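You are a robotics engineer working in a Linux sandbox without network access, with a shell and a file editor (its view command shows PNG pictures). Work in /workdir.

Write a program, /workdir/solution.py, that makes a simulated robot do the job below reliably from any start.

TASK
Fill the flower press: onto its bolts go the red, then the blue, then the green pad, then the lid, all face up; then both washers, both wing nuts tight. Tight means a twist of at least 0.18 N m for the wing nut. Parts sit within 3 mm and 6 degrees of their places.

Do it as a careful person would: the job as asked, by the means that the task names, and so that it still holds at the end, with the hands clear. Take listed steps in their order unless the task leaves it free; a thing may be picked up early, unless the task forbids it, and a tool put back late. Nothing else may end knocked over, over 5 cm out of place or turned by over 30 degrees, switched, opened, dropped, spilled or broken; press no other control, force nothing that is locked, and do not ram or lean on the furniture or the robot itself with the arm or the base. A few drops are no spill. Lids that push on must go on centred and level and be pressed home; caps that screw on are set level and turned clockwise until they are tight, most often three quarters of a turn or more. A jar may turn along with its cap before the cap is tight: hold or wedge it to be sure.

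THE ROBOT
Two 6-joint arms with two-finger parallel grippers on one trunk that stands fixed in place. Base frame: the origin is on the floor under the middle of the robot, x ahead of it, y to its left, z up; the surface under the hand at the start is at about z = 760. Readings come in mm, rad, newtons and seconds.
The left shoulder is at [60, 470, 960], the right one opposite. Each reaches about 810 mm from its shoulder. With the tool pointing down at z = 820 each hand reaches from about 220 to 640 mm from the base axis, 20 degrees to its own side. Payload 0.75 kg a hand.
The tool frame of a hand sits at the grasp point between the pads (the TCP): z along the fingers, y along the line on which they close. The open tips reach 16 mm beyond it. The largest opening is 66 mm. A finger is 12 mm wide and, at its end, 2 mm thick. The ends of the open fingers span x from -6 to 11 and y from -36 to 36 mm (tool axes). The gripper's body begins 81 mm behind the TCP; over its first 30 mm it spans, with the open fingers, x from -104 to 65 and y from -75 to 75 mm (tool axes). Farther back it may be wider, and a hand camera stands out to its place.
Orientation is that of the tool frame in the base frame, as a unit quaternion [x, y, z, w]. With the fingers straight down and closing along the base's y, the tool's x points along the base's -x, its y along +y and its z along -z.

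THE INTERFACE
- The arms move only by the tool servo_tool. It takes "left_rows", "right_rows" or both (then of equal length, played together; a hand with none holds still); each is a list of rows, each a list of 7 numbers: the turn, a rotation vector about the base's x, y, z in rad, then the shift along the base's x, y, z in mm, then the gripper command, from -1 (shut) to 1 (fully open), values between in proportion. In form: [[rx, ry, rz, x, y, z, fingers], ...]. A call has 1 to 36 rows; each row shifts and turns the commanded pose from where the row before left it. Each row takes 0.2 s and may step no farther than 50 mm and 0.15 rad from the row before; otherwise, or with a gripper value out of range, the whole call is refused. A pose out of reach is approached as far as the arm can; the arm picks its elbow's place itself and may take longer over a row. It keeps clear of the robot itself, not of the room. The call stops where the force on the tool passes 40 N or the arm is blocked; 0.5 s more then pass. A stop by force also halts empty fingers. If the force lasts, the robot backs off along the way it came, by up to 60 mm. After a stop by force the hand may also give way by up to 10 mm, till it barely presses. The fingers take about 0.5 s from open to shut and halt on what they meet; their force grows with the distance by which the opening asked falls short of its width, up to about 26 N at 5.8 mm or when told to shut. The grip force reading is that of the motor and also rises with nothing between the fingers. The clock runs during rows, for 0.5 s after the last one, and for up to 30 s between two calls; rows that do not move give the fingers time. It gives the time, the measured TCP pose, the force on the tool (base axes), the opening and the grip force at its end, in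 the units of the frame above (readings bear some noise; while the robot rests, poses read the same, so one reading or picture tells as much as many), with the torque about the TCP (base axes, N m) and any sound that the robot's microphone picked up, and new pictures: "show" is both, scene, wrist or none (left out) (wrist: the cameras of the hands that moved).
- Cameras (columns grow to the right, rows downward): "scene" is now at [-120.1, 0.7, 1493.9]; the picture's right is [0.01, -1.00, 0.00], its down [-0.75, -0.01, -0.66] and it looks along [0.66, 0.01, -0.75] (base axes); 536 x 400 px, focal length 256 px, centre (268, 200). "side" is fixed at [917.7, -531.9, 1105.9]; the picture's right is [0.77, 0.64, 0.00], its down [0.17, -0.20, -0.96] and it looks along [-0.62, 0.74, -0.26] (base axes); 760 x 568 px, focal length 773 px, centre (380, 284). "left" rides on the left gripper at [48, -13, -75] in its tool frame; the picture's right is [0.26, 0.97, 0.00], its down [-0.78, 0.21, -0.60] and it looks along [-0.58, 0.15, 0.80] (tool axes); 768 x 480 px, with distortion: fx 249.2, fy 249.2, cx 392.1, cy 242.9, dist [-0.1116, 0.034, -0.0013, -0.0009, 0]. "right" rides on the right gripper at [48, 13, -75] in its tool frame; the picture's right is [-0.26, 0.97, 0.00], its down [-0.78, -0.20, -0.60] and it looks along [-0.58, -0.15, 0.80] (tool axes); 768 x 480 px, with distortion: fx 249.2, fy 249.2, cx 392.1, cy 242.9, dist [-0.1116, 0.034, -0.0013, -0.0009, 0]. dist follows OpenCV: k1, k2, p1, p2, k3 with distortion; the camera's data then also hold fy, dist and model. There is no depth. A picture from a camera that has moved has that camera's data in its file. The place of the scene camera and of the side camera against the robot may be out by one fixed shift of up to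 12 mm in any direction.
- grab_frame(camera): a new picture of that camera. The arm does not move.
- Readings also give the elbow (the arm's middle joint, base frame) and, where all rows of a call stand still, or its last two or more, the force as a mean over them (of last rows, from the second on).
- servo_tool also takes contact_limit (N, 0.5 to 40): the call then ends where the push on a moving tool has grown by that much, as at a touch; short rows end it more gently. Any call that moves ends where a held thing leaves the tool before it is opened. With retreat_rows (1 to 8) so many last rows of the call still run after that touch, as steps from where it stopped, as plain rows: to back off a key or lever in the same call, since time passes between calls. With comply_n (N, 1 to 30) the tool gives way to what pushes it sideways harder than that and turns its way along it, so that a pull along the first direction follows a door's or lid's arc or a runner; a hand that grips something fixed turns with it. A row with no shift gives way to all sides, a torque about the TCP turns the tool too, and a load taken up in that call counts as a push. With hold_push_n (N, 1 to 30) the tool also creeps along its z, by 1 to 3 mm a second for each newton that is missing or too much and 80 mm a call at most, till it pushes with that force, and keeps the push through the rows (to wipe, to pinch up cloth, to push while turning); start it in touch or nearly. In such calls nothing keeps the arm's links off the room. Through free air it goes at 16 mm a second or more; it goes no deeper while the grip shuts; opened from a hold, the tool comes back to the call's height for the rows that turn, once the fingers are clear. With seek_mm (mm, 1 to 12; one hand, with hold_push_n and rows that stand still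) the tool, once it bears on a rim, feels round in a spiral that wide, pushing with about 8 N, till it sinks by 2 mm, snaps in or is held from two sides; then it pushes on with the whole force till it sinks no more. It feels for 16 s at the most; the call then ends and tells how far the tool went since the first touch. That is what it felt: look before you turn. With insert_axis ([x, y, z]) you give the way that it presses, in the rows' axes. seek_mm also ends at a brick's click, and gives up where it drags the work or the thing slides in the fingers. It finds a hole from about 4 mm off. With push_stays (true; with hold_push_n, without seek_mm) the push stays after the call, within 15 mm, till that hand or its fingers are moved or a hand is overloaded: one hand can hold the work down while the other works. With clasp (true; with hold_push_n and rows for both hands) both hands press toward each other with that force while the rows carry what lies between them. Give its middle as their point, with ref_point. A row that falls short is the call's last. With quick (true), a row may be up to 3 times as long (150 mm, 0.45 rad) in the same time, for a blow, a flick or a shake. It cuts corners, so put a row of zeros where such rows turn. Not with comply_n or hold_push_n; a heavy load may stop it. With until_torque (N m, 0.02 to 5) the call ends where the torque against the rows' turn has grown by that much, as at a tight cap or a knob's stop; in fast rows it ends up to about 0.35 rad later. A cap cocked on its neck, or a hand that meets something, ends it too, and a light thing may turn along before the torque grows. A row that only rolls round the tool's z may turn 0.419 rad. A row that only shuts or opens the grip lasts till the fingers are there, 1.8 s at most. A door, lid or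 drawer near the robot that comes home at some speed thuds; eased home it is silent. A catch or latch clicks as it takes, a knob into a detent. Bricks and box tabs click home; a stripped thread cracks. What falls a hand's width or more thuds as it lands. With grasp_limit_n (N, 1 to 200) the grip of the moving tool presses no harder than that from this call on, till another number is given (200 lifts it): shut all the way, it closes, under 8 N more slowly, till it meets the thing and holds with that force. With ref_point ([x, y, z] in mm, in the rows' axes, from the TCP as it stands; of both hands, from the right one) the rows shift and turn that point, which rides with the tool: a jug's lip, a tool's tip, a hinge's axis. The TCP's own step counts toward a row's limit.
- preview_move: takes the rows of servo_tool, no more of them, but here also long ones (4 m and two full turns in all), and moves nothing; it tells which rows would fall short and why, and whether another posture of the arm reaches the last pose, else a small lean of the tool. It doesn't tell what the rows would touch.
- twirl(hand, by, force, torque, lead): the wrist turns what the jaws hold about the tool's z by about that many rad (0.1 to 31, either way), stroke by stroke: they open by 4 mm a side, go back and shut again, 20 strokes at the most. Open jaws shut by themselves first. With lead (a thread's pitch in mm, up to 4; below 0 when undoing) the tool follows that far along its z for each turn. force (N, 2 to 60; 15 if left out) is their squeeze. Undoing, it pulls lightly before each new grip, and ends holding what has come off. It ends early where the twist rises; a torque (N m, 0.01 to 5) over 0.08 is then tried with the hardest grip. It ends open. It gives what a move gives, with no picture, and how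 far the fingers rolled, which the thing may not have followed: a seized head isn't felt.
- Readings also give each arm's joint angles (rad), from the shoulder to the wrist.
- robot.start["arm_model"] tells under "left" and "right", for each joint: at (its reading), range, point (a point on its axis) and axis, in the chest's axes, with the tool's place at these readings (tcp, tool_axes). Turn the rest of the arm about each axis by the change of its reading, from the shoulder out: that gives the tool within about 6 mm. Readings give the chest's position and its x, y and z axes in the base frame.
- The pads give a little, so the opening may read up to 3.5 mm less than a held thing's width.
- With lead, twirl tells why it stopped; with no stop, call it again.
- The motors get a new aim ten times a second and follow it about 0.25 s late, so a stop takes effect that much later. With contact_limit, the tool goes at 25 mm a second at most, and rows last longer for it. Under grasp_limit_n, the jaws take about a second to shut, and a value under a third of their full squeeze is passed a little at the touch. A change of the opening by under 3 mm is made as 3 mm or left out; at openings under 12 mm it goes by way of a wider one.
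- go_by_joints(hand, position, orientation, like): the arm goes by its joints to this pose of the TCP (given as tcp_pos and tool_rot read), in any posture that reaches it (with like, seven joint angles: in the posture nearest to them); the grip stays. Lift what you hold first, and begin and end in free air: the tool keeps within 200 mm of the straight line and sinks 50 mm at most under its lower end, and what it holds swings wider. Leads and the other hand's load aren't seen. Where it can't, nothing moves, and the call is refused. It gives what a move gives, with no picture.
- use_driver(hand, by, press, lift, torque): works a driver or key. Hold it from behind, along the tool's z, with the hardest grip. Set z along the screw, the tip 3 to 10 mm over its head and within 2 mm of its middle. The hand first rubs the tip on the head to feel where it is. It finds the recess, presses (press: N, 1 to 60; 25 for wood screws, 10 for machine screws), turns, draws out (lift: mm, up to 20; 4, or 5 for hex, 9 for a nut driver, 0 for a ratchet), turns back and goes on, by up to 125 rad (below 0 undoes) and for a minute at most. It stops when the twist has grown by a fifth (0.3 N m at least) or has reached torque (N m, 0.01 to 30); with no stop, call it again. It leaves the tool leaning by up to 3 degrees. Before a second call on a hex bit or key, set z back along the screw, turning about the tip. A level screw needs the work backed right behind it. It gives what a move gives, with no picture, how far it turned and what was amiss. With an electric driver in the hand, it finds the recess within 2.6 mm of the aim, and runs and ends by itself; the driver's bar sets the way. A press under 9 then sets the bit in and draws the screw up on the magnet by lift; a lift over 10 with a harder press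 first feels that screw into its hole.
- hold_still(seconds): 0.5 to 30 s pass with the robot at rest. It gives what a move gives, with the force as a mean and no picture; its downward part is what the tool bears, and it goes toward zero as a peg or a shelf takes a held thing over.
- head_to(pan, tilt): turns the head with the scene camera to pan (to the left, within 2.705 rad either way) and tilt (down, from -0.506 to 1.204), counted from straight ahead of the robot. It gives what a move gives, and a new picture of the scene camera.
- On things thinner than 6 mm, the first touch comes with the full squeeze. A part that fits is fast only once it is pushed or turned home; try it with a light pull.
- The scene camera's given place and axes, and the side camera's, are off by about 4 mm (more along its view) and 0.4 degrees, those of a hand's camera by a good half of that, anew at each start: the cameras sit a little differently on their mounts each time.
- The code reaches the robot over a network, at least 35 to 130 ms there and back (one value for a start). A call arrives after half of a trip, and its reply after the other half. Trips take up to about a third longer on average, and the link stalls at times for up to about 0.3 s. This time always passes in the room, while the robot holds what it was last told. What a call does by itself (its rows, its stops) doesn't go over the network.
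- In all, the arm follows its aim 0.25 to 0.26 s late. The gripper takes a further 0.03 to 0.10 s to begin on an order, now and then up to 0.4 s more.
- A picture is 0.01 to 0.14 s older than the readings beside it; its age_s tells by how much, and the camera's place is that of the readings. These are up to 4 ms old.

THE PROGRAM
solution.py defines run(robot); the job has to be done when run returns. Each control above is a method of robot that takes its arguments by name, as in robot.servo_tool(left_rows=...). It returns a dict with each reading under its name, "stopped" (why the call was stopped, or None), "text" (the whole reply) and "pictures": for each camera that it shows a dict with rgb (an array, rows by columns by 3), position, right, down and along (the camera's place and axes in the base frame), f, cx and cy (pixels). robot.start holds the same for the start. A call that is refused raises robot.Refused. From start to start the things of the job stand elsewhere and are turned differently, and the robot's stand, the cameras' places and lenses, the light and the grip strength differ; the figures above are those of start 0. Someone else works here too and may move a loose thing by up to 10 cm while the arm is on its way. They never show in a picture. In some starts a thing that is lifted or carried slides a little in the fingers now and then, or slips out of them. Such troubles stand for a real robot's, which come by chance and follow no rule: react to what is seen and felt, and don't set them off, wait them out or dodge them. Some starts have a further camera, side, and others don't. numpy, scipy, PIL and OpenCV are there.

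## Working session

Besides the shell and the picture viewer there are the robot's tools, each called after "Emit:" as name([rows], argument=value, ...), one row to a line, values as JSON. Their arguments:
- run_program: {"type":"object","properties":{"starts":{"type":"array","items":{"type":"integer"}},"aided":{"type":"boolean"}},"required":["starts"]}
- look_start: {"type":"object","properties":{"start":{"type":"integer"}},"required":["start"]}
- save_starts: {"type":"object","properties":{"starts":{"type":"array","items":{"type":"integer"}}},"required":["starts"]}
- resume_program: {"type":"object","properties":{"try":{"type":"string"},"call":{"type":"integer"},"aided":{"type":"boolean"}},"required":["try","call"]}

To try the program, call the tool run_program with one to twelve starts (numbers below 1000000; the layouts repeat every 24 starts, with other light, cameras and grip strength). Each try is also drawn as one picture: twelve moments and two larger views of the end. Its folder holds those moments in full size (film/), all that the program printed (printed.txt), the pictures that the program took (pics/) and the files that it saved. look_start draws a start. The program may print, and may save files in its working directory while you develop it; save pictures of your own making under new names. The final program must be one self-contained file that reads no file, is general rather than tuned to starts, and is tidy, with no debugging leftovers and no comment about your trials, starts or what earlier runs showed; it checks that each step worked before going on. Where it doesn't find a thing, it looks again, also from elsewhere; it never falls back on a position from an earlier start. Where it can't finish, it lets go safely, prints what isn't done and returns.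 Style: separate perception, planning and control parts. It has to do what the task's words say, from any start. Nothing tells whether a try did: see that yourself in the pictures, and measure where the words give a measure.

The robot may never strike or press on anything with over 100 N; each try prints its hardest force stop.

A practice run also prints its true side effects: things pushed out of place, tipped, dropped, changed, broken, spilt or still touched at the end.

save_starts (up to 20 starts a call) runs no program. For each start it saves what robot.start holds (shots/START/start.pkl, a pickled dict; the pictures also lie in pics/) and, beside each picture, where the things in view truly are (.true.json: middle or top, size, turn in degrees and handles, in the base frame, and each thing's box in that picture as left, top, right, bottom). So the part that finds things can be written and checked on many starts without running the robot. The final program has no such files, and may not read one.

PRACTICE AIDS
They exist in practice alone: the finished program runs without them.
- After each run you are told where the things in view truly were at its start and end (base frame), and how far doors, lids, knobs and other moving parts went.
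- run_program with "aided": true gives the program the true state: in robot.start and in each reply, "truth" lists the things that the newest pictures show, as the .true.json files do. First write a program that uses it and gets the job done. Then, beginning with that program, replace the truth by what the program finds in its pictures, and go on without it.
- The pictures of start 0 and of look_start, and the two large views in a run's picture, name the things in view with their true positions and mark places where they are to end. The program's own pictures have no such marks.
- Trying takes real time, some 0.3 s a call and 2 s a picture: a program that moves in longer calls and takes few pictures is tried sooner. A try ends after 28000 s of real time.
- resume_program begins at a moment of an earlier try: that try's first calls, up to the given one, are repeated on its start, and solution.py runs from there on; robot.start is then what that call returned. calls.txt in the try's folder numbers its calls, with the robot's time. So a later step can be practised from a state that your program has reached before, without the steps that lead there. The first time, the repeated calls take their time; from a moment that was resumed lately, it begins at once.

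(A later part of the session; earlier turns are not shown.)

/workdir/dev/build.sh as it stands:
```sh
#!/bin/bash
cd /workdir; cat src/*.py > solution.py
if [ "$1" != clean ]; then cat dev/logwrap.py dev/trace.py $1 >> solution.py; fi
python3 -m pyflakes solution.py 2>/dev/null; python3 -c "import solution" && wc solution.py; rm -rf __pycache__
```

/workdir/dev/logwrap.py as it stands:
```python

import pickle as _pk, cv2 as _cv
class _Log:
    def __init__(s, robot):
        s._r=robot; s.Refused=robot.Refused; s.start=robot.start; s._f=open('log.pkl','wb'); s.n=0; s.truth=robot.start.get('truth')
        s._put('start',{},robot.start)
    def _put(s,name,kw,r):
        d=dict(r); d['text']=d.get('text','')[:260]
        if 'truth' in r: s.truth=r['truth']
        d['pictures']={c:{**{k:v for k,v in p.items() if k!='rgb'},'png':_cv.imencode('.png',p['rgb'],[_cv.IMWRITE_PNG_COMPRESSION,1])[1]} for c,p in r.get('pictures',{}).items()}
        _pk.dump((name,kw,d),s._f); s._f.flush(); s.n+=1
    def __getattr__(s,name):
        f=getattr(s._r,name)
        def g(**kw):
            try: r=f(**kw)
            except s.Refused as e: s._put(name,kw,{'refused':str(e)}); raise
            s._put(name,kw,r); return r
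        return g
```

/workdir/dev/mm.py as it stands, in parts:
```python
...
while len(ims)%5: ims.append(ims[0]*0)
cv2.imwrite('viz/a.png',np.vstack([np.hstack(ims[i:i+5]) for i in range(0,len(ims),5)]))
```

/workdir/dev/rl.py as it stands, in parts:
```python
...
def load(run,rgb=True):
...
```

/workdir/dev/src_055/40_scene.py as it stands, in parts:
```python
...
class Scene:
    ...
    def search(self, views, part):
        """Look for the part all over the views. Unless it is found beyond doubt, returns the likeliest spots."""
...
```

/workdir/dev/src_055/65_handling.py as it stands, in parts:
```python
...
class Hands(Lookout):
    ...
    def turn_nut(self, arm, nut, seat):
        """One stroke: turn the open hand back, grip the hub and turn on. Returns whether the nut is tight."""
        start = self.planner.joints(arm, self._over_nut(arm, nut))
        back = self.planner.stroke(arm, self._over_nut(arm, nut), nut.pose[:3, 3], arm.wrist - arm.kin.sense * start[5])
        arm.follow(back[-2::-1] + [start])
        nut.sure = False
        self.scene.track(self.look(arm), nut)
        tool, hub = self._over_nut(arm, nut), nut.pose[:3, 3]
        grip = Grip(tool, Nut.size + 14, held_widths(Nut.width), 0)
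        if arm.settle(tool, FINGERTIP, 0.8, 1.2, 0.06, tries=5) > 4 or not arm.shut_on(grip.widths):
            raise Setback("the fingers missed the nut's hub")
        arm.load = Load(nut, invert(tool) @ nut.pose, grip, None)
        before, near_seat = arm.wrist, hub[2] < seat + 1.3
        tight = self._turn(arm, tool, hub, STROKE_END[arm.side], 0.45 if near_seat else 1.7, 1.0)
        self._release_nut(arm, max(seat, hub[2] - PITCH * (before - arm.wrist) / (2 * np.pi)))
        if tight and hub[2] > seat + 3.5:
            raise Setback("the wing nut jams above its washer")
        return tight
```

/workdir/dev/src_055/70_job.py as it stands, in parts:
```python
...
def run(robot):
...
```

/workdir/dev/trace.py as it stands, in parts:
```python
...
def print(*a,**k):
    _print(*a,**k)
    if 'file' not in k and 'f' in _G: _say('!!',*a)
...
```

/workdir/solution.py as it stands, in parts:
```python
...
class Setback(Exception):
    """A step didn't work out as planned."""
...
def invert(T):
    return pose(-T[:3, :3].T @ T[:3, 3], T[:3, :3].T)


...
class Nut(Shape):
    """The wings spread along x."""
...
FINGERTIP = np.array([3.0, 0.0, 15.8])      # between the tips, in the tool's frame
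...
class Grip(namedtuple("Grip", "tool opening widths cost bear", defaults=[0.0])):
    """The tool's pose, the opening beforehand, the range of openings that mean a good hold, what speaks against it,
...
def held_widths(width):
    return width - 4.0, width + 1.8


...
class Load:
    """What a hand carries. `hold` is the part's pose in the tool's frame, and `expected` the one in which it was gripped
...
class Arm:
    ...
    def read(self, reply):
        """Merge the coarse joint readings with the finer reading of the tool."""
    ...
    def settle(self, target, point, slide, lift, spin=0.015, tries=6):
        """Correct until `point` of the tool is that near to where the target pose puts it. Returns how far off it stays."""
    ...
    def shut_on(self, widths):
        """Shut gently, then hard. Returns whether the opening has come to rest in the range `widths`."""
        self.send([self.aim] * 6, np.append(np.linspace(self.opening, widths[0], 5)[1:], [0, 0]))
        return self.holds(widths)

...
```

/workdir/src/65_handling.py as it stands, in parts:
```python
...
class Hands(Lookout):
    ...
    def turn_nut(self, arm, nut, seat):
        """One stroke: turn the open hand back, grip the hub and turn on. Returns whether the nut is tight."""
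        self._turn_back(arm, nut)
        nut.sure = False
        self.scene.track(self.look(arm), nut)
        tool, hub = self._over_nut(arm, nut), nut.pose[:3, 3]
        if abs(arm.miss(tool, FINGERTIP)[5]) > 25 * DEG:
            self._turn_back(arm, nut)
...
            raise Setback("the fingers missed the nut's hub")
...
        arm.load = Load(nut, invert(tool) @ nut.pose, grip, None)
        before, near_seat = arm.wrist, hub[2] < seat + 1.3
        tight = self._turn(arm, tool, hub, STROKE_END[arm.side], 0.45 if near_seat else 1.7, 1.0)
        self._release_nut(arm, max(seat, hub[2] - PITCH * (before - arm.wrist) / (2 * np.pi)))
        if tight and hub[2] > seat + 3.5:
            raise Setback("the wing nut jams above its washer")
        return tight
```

```bash
cd /workdir && python3 - <<'E'
p='src/65_handling.py'
s=open(p).read()
old='''        grip = Grip(tool, Nut.size + 14, held_widths(Nut.width), 0)
        if arm.settle(tool, FINGERTIP, 0.8, 1.2, 0.06, tries=5) > 4 or not arm.shut_on(grip.widths):
            raise Setback("the fingers missed the nut's hub")
        arm.load = Load(nut, invert(tool) @ nut.pose, grip, None)
'''
new='''        if arm.settle(tool, FINGERTIP, 0.8, 1.2, 0.06, tries=5) > 4 or not arm.shut_on(held_widths(Nut.width)):
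            raise Setback("the fingers missed the nut's hub")
        grip = Grip(tool, Nut.size + 14, (Nut.width - 4, Nut.size), 0)      # the wings of a tight nut may pry the jaws apart
        arm.load = Load(nut, invert(tool) @ nut.pose, grip, None)
'''
assert old in s
open(p,'w').write(s.replace(old,new))
E
dev/build.sh clean; cp solution.py dev/solution_059.py; cat src/40_scene.py | sed -n 1,200p
```

```text
  2880  17110 144353 solution.py


# ======================================================================================
# Perception 4: finding the parts and keeping track of them
# ======================================================================================

AREA_LOW, AREA_CELLS, AREA_CELL = np.array([190.0, -480.0]), (200, 320), 3.0
AREA = np.dstack([*np.meshgrid(*(low + AREA_CELL * np.arange(n) for low, n in zip(AREA_LOW, AREA_CELLS)), indexing="ij"),
                  np.full(AREA_CELLS, TABLE_Z)])
VIEW_PLAY = spread(0.6, 0.6, 0.004, 0.004)      # how well two views agree once the arms' errors are known

Match = namedtuple("Match", "support pose covariance")
NO_MATCH = Match(0.0, None, None)


def area_cells(points):
    index = ((points[:, :2] - AREA_LOW) / AREA_CELL).round().astype(int)
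    return tuple(np.clip(index, 0, np.array(AREA_CELLS) - 1).T)


def gaps_to(points, obstacles):
    """About how far each point is from the nearest of the (shape, pose) pairs."""
    return np.min([shape.gap(apply(invert(T), points)) for shape, T in obstacles], 0)


def convincing(view, shape, sighting, blockers):
    """Polished steel mirrors its surroundings, so its colour proves nothing."""
    return (sighting.support > shape.least_support and sighting.amount > shape.least_amount
            and (shape.colour in (None, "steel") or view.colour_share(shape, sighting.pose, blockers) > 0.4))


class Scene:
    """The parts and the table. A part has no pose while it is lost, carried or built into the press."""

    def __init__(self, kinematics, cameras):
        self.estimator = Estimator(kinematics, cameras)
        self.press, self.lid = Part("press", Press()), Part("lid", Slab("wood"))
        self.pads = [Part(colour + " pad", Slab(colour)) for colour in ("red", "blue", "green")]
        self.washers = [Part("washer", Washer()) for _ in SIDES]
        self.nuts = [Part("wing nut", Nut()) for _ in SIDES]
        self.rack = None
        self.bare_votes, self.table = np.zeros(AREA_CELLS), np.ones(AREA_CELLS, bool)

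    def forget(self):
        for part in self.known():
            part.lose(None)
        self.rack, self.bare_votes[:], self.table[:] = None, 0, True
        self.estimator.forget_arms()

    def known(self, but=None):
        parts = self.press, self.lid, *self.pads, *self.washers, *self.nuts
        return [part for part in parts if part.pose is not None and part is not but]

    def things(self, but=None):
        return [(part.shape, part.pose) for part in self.known(but)]

    def obstacles(self, but=None):
        return self.things(but) + [(Stand(), np.eye(4))] + [(Rack(), self.rack)] * (self.rack is not None)

    def blockers(self, view, but=None):
        return self.things(but) + view.in_the_way

    # ---- The table

    def _area_plan(self, view, z, but=None):
        """Colours of the work area at the heights z, and which cells the view shows well and clear of known parts."""
        rgb, shown = view.plan(AREA_LOW, AREA_CELLS, AREA_CELL, z)
        shown &= flat_distance(AREA, view.eye) < 1.3 * (view.eye[2] - z)
        rays = (AREA + np.multiply.outer(z - TABLE_Z, UP))[shown] - view.eye
        shown[shown] = view.sees(view.eye + rays * (1 - 6 / rays[:, 2:]), self.blockers(view, but))
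        return rgb / view.white, shown

    def note_table(self, view):
        rgb, shown = self._area_plan(view, TABLE_Z)
        bare = (rgb.min(2) > 0.55) & (rgb.min(2) > 0.8 * rgb.max(2))
        self.bare_votes += shown * np.where(bare, 1.0, -1.5)

    def distance_to_things(self, but=None):
        return gaps_to(AREA.reshape(-1, 3) + UP * 5, self.obstacles(but)).reshape(AREA_CELLS)

    def _floor_heights(self):
        """For each cell of the area: the height of the table, or of the press or the rack on it."""
        heights, points = np.full(AREA_CELLS, TABLE_Z), AREA.reshape(-1, 3) + UP * 3
        for solid, T in ((Rack.solids[0], self.rack), (self.press.shape.stack, self.press.pose)):
            if T is not None:
                heights[gaps_to(points, [(solid, T)]).reshape(AREA_CELLS) < 0] = TABLE_Z + solid.depth[2]
        return heights

    def map_table(self, views):
        """Find the part of the table top that holds nothing but the things of the job."""
        for view in views:
            self.note_table(view)
        plain = ndimage.binary_opening((self.bare_votes > 0) | (self.distance_to_things() < 16), iterations=2)
        regions, _ = ndimage.label(plain)
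        self.table = regions == regions[area_cells(self.press.middle[None])]

    def on_table(self, points):
        return self.table[area_cells(points)]

    def surface_under(self, point):
        """Height of the surface at a point, and whether a small part there might lean on something."""
        column = np.append(point[:2], 0) + np.outer(np.arange(TABLE_Z + 0.5, TABLE_Z + BOLT_TOP), UP)
        gaps = gaps_to(column, [(shape, T) for shape, T in self.obstacles() if not shape.small])
        z = np.max(column[gaps < 0, 2] + 0.5, initial=TABLE_Z)
        return z, bool((gaps[column[:, 2] > z + 3] < np.minimum(column[column[:, 2] > z + 3, 2] - z - 1, 12)).any())

    def spot_under(self, point):
        """Where to look for what has been let go of at a point."""
        return np.append(point[:2], self.surface_under(point)[0] + 7)

    # ---- Finding a part

    def _spots(self, views, part):
        """Places whose colour or contrast suits the part, the likeliest first."""
        shape, small = part.shape, part.shape.small
        z = self._floor_heights() + 7 if small else np.full(AREA_CELLS, TABLE_Z + shape.height + 6)
        total, count = np.zeros(AREA_CELLS), np.zeros(AREA_CELLS)
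        for view in views:
            rgb, shown = self._area_plan(view, z, part)
            mass = likeness(shape.colour, rgb)
            if shape.colour == "steel":
                coarse = np.clip(rgb * 180, 0, 255).astype(np.uint8)
                around = cv2.medianBlur(coarse, 21).astype(float)
                mass *= ramp(np.abs(coarse - around).max(2) / (around.max(2) + 40), 0.04, 0.14)
            total += mass * shown
            count += shown
        mass, cells = total / (count + 0.1), shape.size / AREA_CELL
        if shape.colour == "wood":
            mass = ndimage.grey_opening(mass, 5)
        merit = near = ndimage.gaussian_filter(mass, 0.17 * cells)
        peaks = (near == ndimage.maximum_filter(near, int(0.6 * cells))) & (near > 0.1)
        if small:
            ring = (circle(16)[:, :2] * 0.75 * cells).round().astype(int)
            merit = near / (0.12 + np.sort([np.roll(near, step, (0, 1)) for step in ring], 0)[-4:].mean(0))
        merit = merit * (0.2 + ndimage.binary_erosion(ndimage.binary_fill_holes(self.table), iterations=6))
        return np.column_stack([AREA[peaks][:, :2], z[peaks]])[np.argsort(-merit[peaks])]

    def _bolt_near(self, point):
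        bolts = self.press.shape.bolts.values() if self.press.pose is not None else ()
        return next((bolt for bolt in bolts if flat_distance(apply(self.press.pose, bolt.foot), point) < 14), None)

    def _guesses(self, view, part, point, radius):
        """Poses, each with its covariance, in which the part might lie near the point."""
        shape = part.shape
        if part is self.press:
            floors, play = [TABLE_Z], 0
        elif self.rack is None:
            floors, play = [RACK_Z], 0
        elif isinstance(shape, Slab):
            floors, play = [TABLE_Z + 2, RACK_Z, RACK_Z + 12], spread(2, 6, 0.12, 0)
        elif bolt := self._bolt_near(point):
            floors, play = TABLE_Z + np.linspace(bolt.seat, BOLT_TOP - 2, 3), spread(0, 1.5, 0.03, 0)
        else:
            floors, play = [self.surface_under(point)[0]], 0
        return [(T, shape.freedom(T) + play) for z in floors for T in match_poses(
            view, shape, [shifted(T, np.append(point[:2], z)) for T in shape.rests()], radius, 3 + 3 * (part in self.nuts))]

    def _leaning_guesses(self, views, part, point, radius):
        """The same for a part that leans on something."""
        shape = part.shape
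        if isinstance(shape, Slab):
            return [(T, spread(2.5, 3, 0.08, 0.04)) for T in tumbled_poses(views, shape, point, self.on_table)]
        z, uneven = self.surface_under(point)
        if not (shape.small and uneven):
            return []
        starts = [shifted(T, np.append(point[:2], z + 1.5)) for T in shape.rests() + shape.leans()]
        return [(T, shape.freedom(T) + spread(0, 2, 0.15, 0))
                for view in views[:2] for T in match_poses(view, shape, starts, radius, 5)]

    def _views_of(self, views, part, points):
        """The views that show most of these points, the nearest first."""
        showing = [view for view in views if view.sees(points, self.blockers(view, part)).mean() > 0.45
                   and np.linalg.norm(points.mean(0) - view.eye) < 380]
        return sorted(showing, key=lambda view: np.linalg.norm(points.mean(0) - view.eye) / view.sees(points).mean() ** 2)

    def _match(self, views, part, T, covariance):
        """Fit one pose to several views."""
        supports = []
        for view in views:
            blockers = self.blockers(view, part)
            sighting = best_sighting(view, part.shape, [T], covariance + VIEW_PLAY, blockers)
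            if convincing(view, part.shape, sighting, blockers):
                rows, values = sighting.equations()
                S = rows @ (covariance + VIEW_PLAY) @ rows.T + np.eye(6)
                gain = np.linalg.solve(S, rows @ covariance).T
                T = nudged(T, gain @ (values + rows @ step_between(T, view.pose @ sighting.in_camera)))
                covariance = covariance - gain @ S @ gain.T
                supports.append(sighting.support)
            elif not supports:
                break
            else:
                supports.append(min(sighting.support, 0.8 * part.shape.least_support))
        return Match(sum(supports) / (len(views) + 0.2), T, covariance)

    def _is_another(self, part, point):
        """Does a known part of the same colour lie at this point?"""
        return any(other.shape.colour == part.shape.colour and flat_distance(other.middle, point) < min(0.6 * part.shape.size, 35)
                   for other in self.known(part))

    def _has_room(self, part, T):
```

```bash
cd /workdir && cat > /tmp/f.py <<'E'
# find pick attempts that took three looks in a row (the third one higher than the second)
import sys,glob,re,json,numpy as np
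for r in sorted(glob.glob('runs/%s_start*'%sys.argv[1])):
    fs=sorted(glob.glob(r+'/pics/*.json'),key=lambda f:int(re.search(r'/(\d+)_[a-z]+',f)[1]))
    P=[(f.split('/')[-1][:-5],np.array(json.load(open(f))['position'])) for f in fs if 'true' not in f]
    for a,b,c in zip(P,P[1:],P[2:]):
        if np.linalg.norm((a[1]-b[1])[:2])<8 and np.linalg.norm((c[1]-b[1])[:2])<8 and 28<a[1][2]-b[1][2]<42 and 9<c[1][2]-b[1][2]<21: print(r[5:],a[0],b[0],c[0],a[1])
E
python3 /tmp/f.py 056
```

```text
(no output)
```

```bash
cd /workdir && sed -n 200,380p src/40_scene.py; python3 - <<'E'
import sys,glob,re,json,numpy as np
r='runs/056_start206'
fs=sorted(glob.glob(r+'/pics/*.json'),key=lambda f:int(re.search(r'/(\d+)_[a-z]+',f)[1]))
for f in fs[-12:]: print(f[-16:],json.load(open(f)).get('position'))
E
```

```text
    def _has_room(self, part, T):
        """Could the part be at T, given the other things?"""
        core = apply(T, part.shape.face * [1, 1, 0] + UP * part.shape.height / 2)
        return (not self._is_another(part, apply(T, part.shape.middle)) and core[:, 2].min() > TABLE_Z - 6
                and np.median(gaps_to(core, self.obstacles(part))) > 0)

    def _face_checked(self, views, slab, T):
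        """The pose T or, if the print shows that the other side is the top, the one turned over."""
        votes = []
        for candidate in (T, slab.shape.turned_over(T)):
            shares = [view.print_share(slab.shape, candidate, self.blockers(view, slab)) for view in views]
            votes.append((max((share for share in shares if share is not None), default=slab.shape.least_print), candidate))
        return max(votes, key=lambda vote: vote[0])[1]

    def _best_match(self, views, part, point, radius, belief=()):
        """Look for the part near a point, also starting from the (pose, covariance) pairs in `belief`."""
        shape, is_slab = part.shape, isinstance(part.shape, Slab)
        views = self._views_of(views, part, point + circle(12) * min(0.5 * shape.size, 50))[:4]

        def better(best, views, guesses):
            matches = (self._match(views, part, *guess) for guess in guesses)
            return max([best] + [match for match in matches if self._has_room(part, match.pose)], key=lambda match: match.support)

        best = better(NO_MATCH, views, belief)
        orders = [views[first:] + views[:first] for first in range(len(views))]
        for tries, order in enumerate(orders):
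            if best.support < shape.sure_support - 0.04 * tries:
                best = better(best, order, self._guesses(order[0], part, point, radius))
        if best.support < shape.sure_support - 0.06:
            guesses = self._leaning_guesses(views, part, point, radius)
            for order in orders:
                best = better(best, order, guesses)
        return best._replace(pose=self._face_checked(views, part, best.pose)) if is_slab and best.support else best

    def _accept(self, part, match, enough):
        if match.support > enough:
            self.estimator.put(part, match.pose, match.covariance + spread(0.8, 0, 0, 0.004))
        part.sure = match.support > enough
        return part.sure

    def identify(self, views, part, point):
        """Look for the part near a point in close views. If they show only a doubtful match, returns where that is."""
        shape, belief = part.shape, []
        if part.pose is not None:
            belief = [(part.pose, self.estimator.cov[part.slot, part.slot] + shape.freedom(part.pose))]
        part.lose(point)
        match = self._best_match(views, part, point, 10 + 0.4 * shape.size, belief)
        doubtful = not self._accept(part, match, shape.fair_support) and match.support > 0.9 * shape.least_support
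        return apply(match.pose, shape.middle) if doubtful else None

    def search(self, views, part):
        """Look for the part all over the views. Unless it is found beyond doubt, returns the likeliest spots."""
        spots = []
        for spot in [spot for spot in self._spots(views, part) if not self._is_another(part, spot)][:5]:
            match = self._best_match(views, part, spot, 0.45 * part.shape.size)
            if self._accept(part, match, part.shape.sure_support):
                return []
            if match.support > part.shape.least_support + 0.04:
                spots.append((match.support, apply(match.pose, part.shape.middle)))
            else:
                spots.append((0, spot))
        return [spot for _, spot in sorted(spots, key=lambda entry: -entry[0])]

    # ---- Tracking in the newest view

    def _follow(self, view, part, shape, play):
        blockers = self.blockers(view, part)
        if view.expected_edges(shape, part.pose, blockers).weight.sum() < shape.least_amount:
            return None
        doubt = self.estimator.doubt(part.pose[:3, 3], part) + spread(play, play / 2, play / 200, play / 100)
        guesses, sideways = [part.pose], np.sqrt(doubt[0, 0] + doubt[1, 1])
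        vague = sideways > 2.5 and shape.colour
        if vague:
            turns = np.arange(-4, 5) * 5 / max(shape.size, 60)
            guesses += match_poses(view, shape, [nudged(part.pose, np.eye(6)[5] * a) for a in turns], 4 * sideways, 2)
        sighting = best_sighting(view, shape, guesses, doubt, blockers)
        if vague and sighting.support < shape.sure_support - 0.04:
            return None
        return sighting if convincing(view, shape, sighting, blockers) else None

    def track(self, view, part):
        """Refine the part's pose; False if the view doesn't show it there."""
        sighting = self._follow(view, part, part.shape, 1.0)
        layered = part is self.press and part.shape.height > BASE_HEIGHT
        return bool(sighting) and self.estimator.absorb(part, sighting, 0.8 if layered else 0.08)

    def track_bolt(self, view, bolt):
        """From afar, or where its edges are faint, a bolt's glints pass for edges."""
        sighting = self._follow(view, self.press, bolt, 0.5)
        distance = np.linalg.norm(apply(self.press.pose, bolt.tip) - view.eye)
        return bool(sighting) and self.estimator.absorb(
            self.press, sighting, 0.15 + max(ramp(distance, 130, 180), ramp(sighting.support, 0.6, 0.48)))

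    def held_pose(self, view, shape, expected):
        """The pose of a held part in the tool's frame, or None, and whether it has slid from the expected one."""
        own = View(view.raw, view.camera, None, None)
        own.pose, own.clear = view.camera.mount, view.clear
        firm = best_sighting(own, shape, [expected], np.diag([0.8, 0.25, 0.6, 0.02, 0.03, 0.03]) ** 2)
        if firm.support < shape.least_support + 0.2:
            pitch = 8 / shape.size
            starts = [nudged(expected, np.array([x, 0, z, 0, angle, 0]))
                      for x, z, angle in itertools.product((-4, 0, 4), (0, 3), (-2 * pitch, -pitch, 0, pitch, 2 * pitch))]
            loose = best_sighting(own, shape, starts, np.diag([3, 0.4, 2, 0.06, pitch, 0.06]) ** 2)
            if loose.support > max(firm.support + 0.12, 0.8 * shape.least_support):
                return loose.pose, True
        return (firm.pose if firm.support > 0.8 * shape.least_support else None), False

    # ---- The first look around, while the arms' errors are still unknown

    def _discover(self, view, part):
        shape, blockers = part.shape, self.blockers(view, part)
        for spot in self._spots([view], part)[:2]:
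            for T, freedom in self._guesses(view, part, spot, 80):
                if view.colour_share(shape, T, blockers) < 0.4 or view.sees(apply(T, shape.face), blockers).mean() < 0.7:
                    continue
                sighting = best_sighting(view, shape, [T], self.estimator.doubt(T[:3, 3]) + freedom, blockers)
                if sighting.support > 0.58 and sighting.support_of("hole", "bolt") > 0.5:
                    found = level_pose(*sighting.pose[:2, 3], T[2, 3], yaw_of(sighting.pose))
                    self.estimator.put(part, found, spread(50, 0.2, 0.002, 0.3))
                    if self.estimator.absorb(part, sighting):
                        return
                    part.pose = None

    def study(self, view):
        """Learn the arm's errors from the pads and the press in a view. Until the rack is placed, add new ones."""
        self.estimator.begin(view)
        marks = *self.pads, self.press
        known = [part for part in marks if part.pose is not None and np.linalg.norm(part.middle - view.eye) < 330]
        amounts = {part: view.expected_edges(part.shape, part.pose).weight.sum() for part in known}
        view.agreements = [self.track(view, part) for part in sorted(known, key=amounts.get, reverse=True) if amounts[part] > 90]
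        for part in marks:
            if part.pose is None and self.rack is None:
                self._discover(view, part)
        return view

    def _pads_on(self, rack):
        return [pad for pad in self.pads if pad.pose is not None and flat_distance(apply(rack, Rack.places), pad.middle).min() < 8
                and abs(wrap(yaw_of(pad.pose) - yaw_of(rack), np.pi)) < 3 * DEG]

    def _place_rack(self, views):
        """Under as many pads as can be; where that leaves a choice, its edges decide."""
        options = [level_pose(*apply(pad.pose, -place)[:2], TABLE_Z, yaw_of(pad.pose))
                   for pad in self.pads if pad.pose is not None for place in Rack.places]
        most = max(len(self._pads_on(T)) for T in options)
        self.rack = max((T for T in options if len(self._pads_on(T)) == most), key=lambda T: sum(
            sighting.support * sighting.amount
            for sighting in (Sighting(view, Rack(), T, T, spread(2, 0.5, 0.004, 0.01), self.blockers(view)) for view in views)))

    def restudy(self, views):
        """Go over the views afresh, now that the arms' errors are about known, with the press and the pads on the rack
        as marks of known height. Returns whether the views of each arm mostly agree."""
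        for view in views:
            self.estimator.begin(view)
        self._place_rack(views[::3])
        self.estimator.doubt_arms()
        for side in SIDES:
            self.estimator.absorb_fingers([view for view in views if view.side == side])
        marks = *self._pads_on(self.rack), self.press
        for part in self.known():
            if part in marks:
                z = TABLE_Z if part is self.press else RACK_Z
                self.estimator.put(part, level_pose(*part.pose[:2, 3], z, yaw_of(part.pose)), spread(20, 0.15, 0.002, 0.1))
                part.sure = True
            else:
                part.lose(part.middle)
        for view in views:
            self.study(view)
        self.estimator.anchor(self.press)
        for view in views:
            self.estimator.begin(view)
        self._place_rack(views[::3])
        return all(np.mean([False] + [agrees for view in views if view.side == side for agrees in view.agreements]) > 0.55
                   for side in SIDES)
s/067_right.json [268.3, 24.3, 976.0]
s/550_right.json [409.6, -105.3, 921.3]
s/620_right.json [429.7, -115.4, 916.9]
cs/761_left.json [448.6, 49.9, 925.7]
s/348_right.json [368.8, -256.9, 843.1]
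cs/296_left.json [395.4, 143.2, 935.8]
s/000_right.json [291.7, -85.8, 1088.7]
s/398_right.json [423.1, -13.8, 918.4]
cs/225_left.json [462.0, 260.1, 915.6]
cs/077_left.json [293.3, 244.0, 974.6]
cs/279_left.json [441.6, 167.6, 930.3]
s/344_right.json [369.3, -256.4, 877.0]
```

```bash
cd /workdir && sed -i "s#int(re.search(r'/(\\\\d+)_\[a-z\]+',f)\[1\])#int(f.split('/')[-1].split('_')[0])#" /tmp/f.py && python3 /tmp/f.py 056
```

```text
056_start206 898_left 901_left 904_left [404.3 156.7 892. ]
056_start207 795_left 798_left 802_left [510.3 235.2 911.5]
056_start210 314_right 317_right 320_right [ 410.2 -275.4  890.2]
056_start211 336_right 340_right 343_right [ 434.7 -154.6  878.5]
056_start214 354_left 357_left 360_left [436.  -22.9 919.8]
056_start215 313_right 316_right 319_right [ 463.  -190.4  889.8]
056_start240 368_left 371_left 374_left [646.  231.8 918.3]
```

```bash
cd /workdir && cat > dev/three.py <<'E'
"three.py RUN: montage of the three looks of failed picks"
import sys,subprocess,cv2,numpy as np
rows=[]
for l in subprocess.run(['python3','/tmp/f.py',sys.argv[1]],capture_output=True,text=True).stdout.splitlines():
    r,*p=l.split()[:4]; ims=[]
    for n in p[:2]:
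        im=cv2.resize(cv2.imread('runs/%s/pics/%s.png'%(r,n))[20:380,150:630],(360,270),interpolation=cv2.INTER_AREA); cv2.putText(im,r[-3:]+' '+n,(5,18),0,.55,(0,0,255),2); ims.append(im)
    rows.append(np.hstack(ims))
if len(rows)%2: rows.append(rows[0]*0)
cv2.imwrite('viz/a.png',np.vstack([np.hstack(rows[i:i+2]) for i in range(0,len(rows),2)]))
E
cp /tmp/f.py dev/failed_picks.py; python3 dev/three.py 056
```

```text
(no output)
```

View /workdir/viz/a.png

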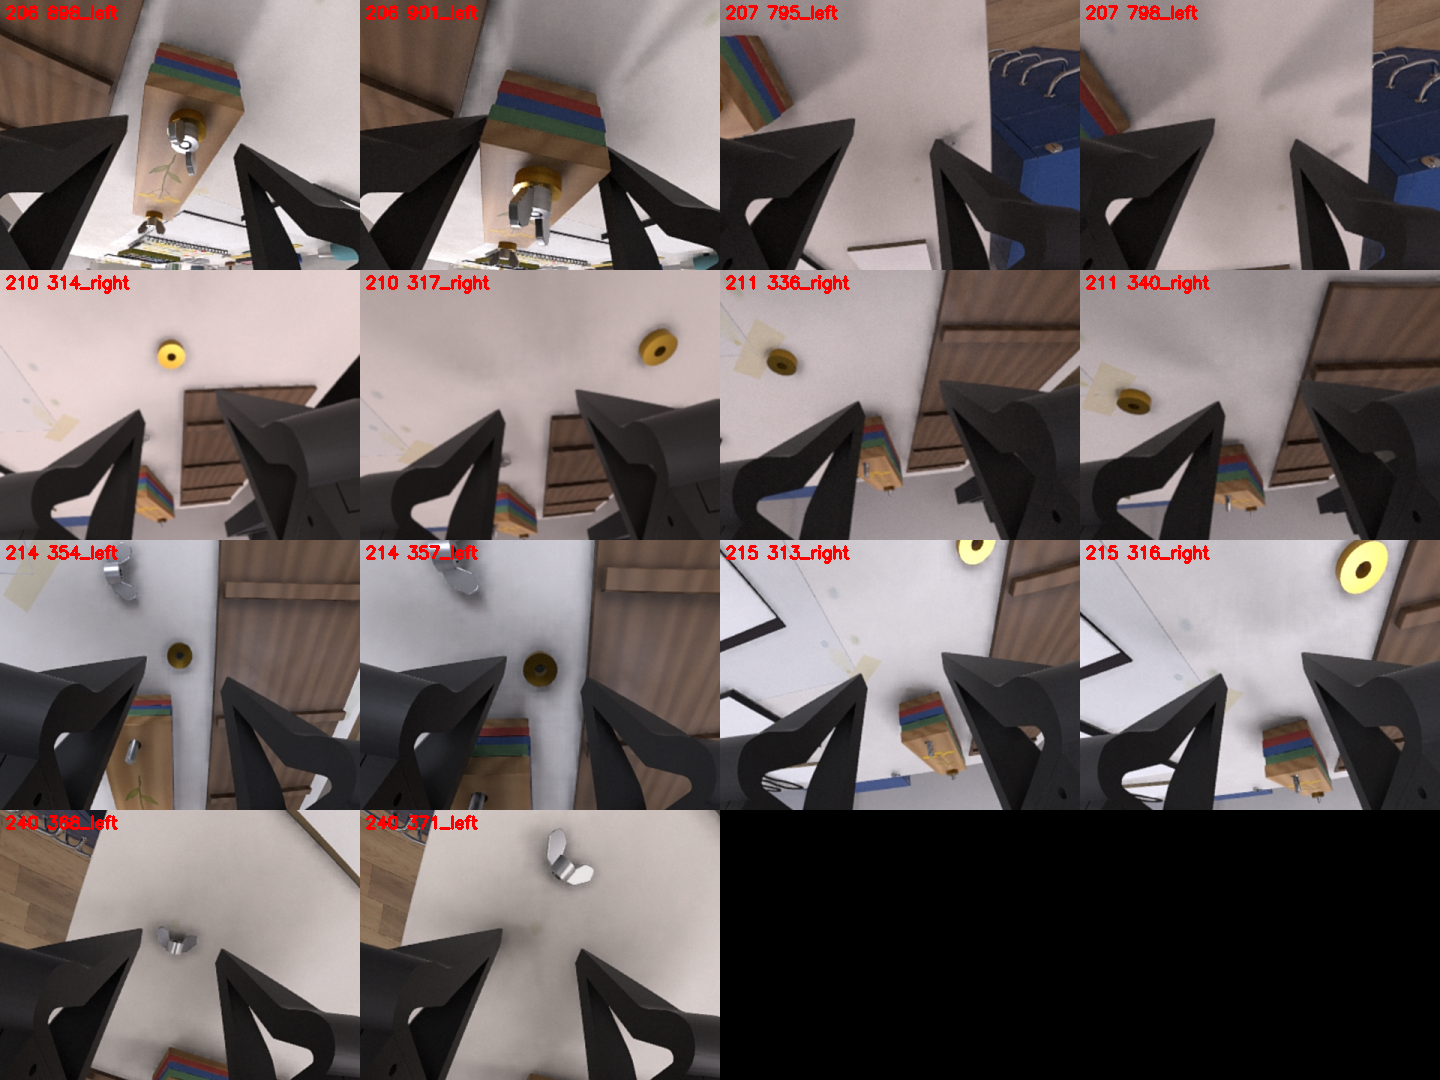

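```bash
cd /workdir && dev/build.sh && cp solution.py dev/traced_059.py
```

```text
  2966  17436 149234 solution.py
```

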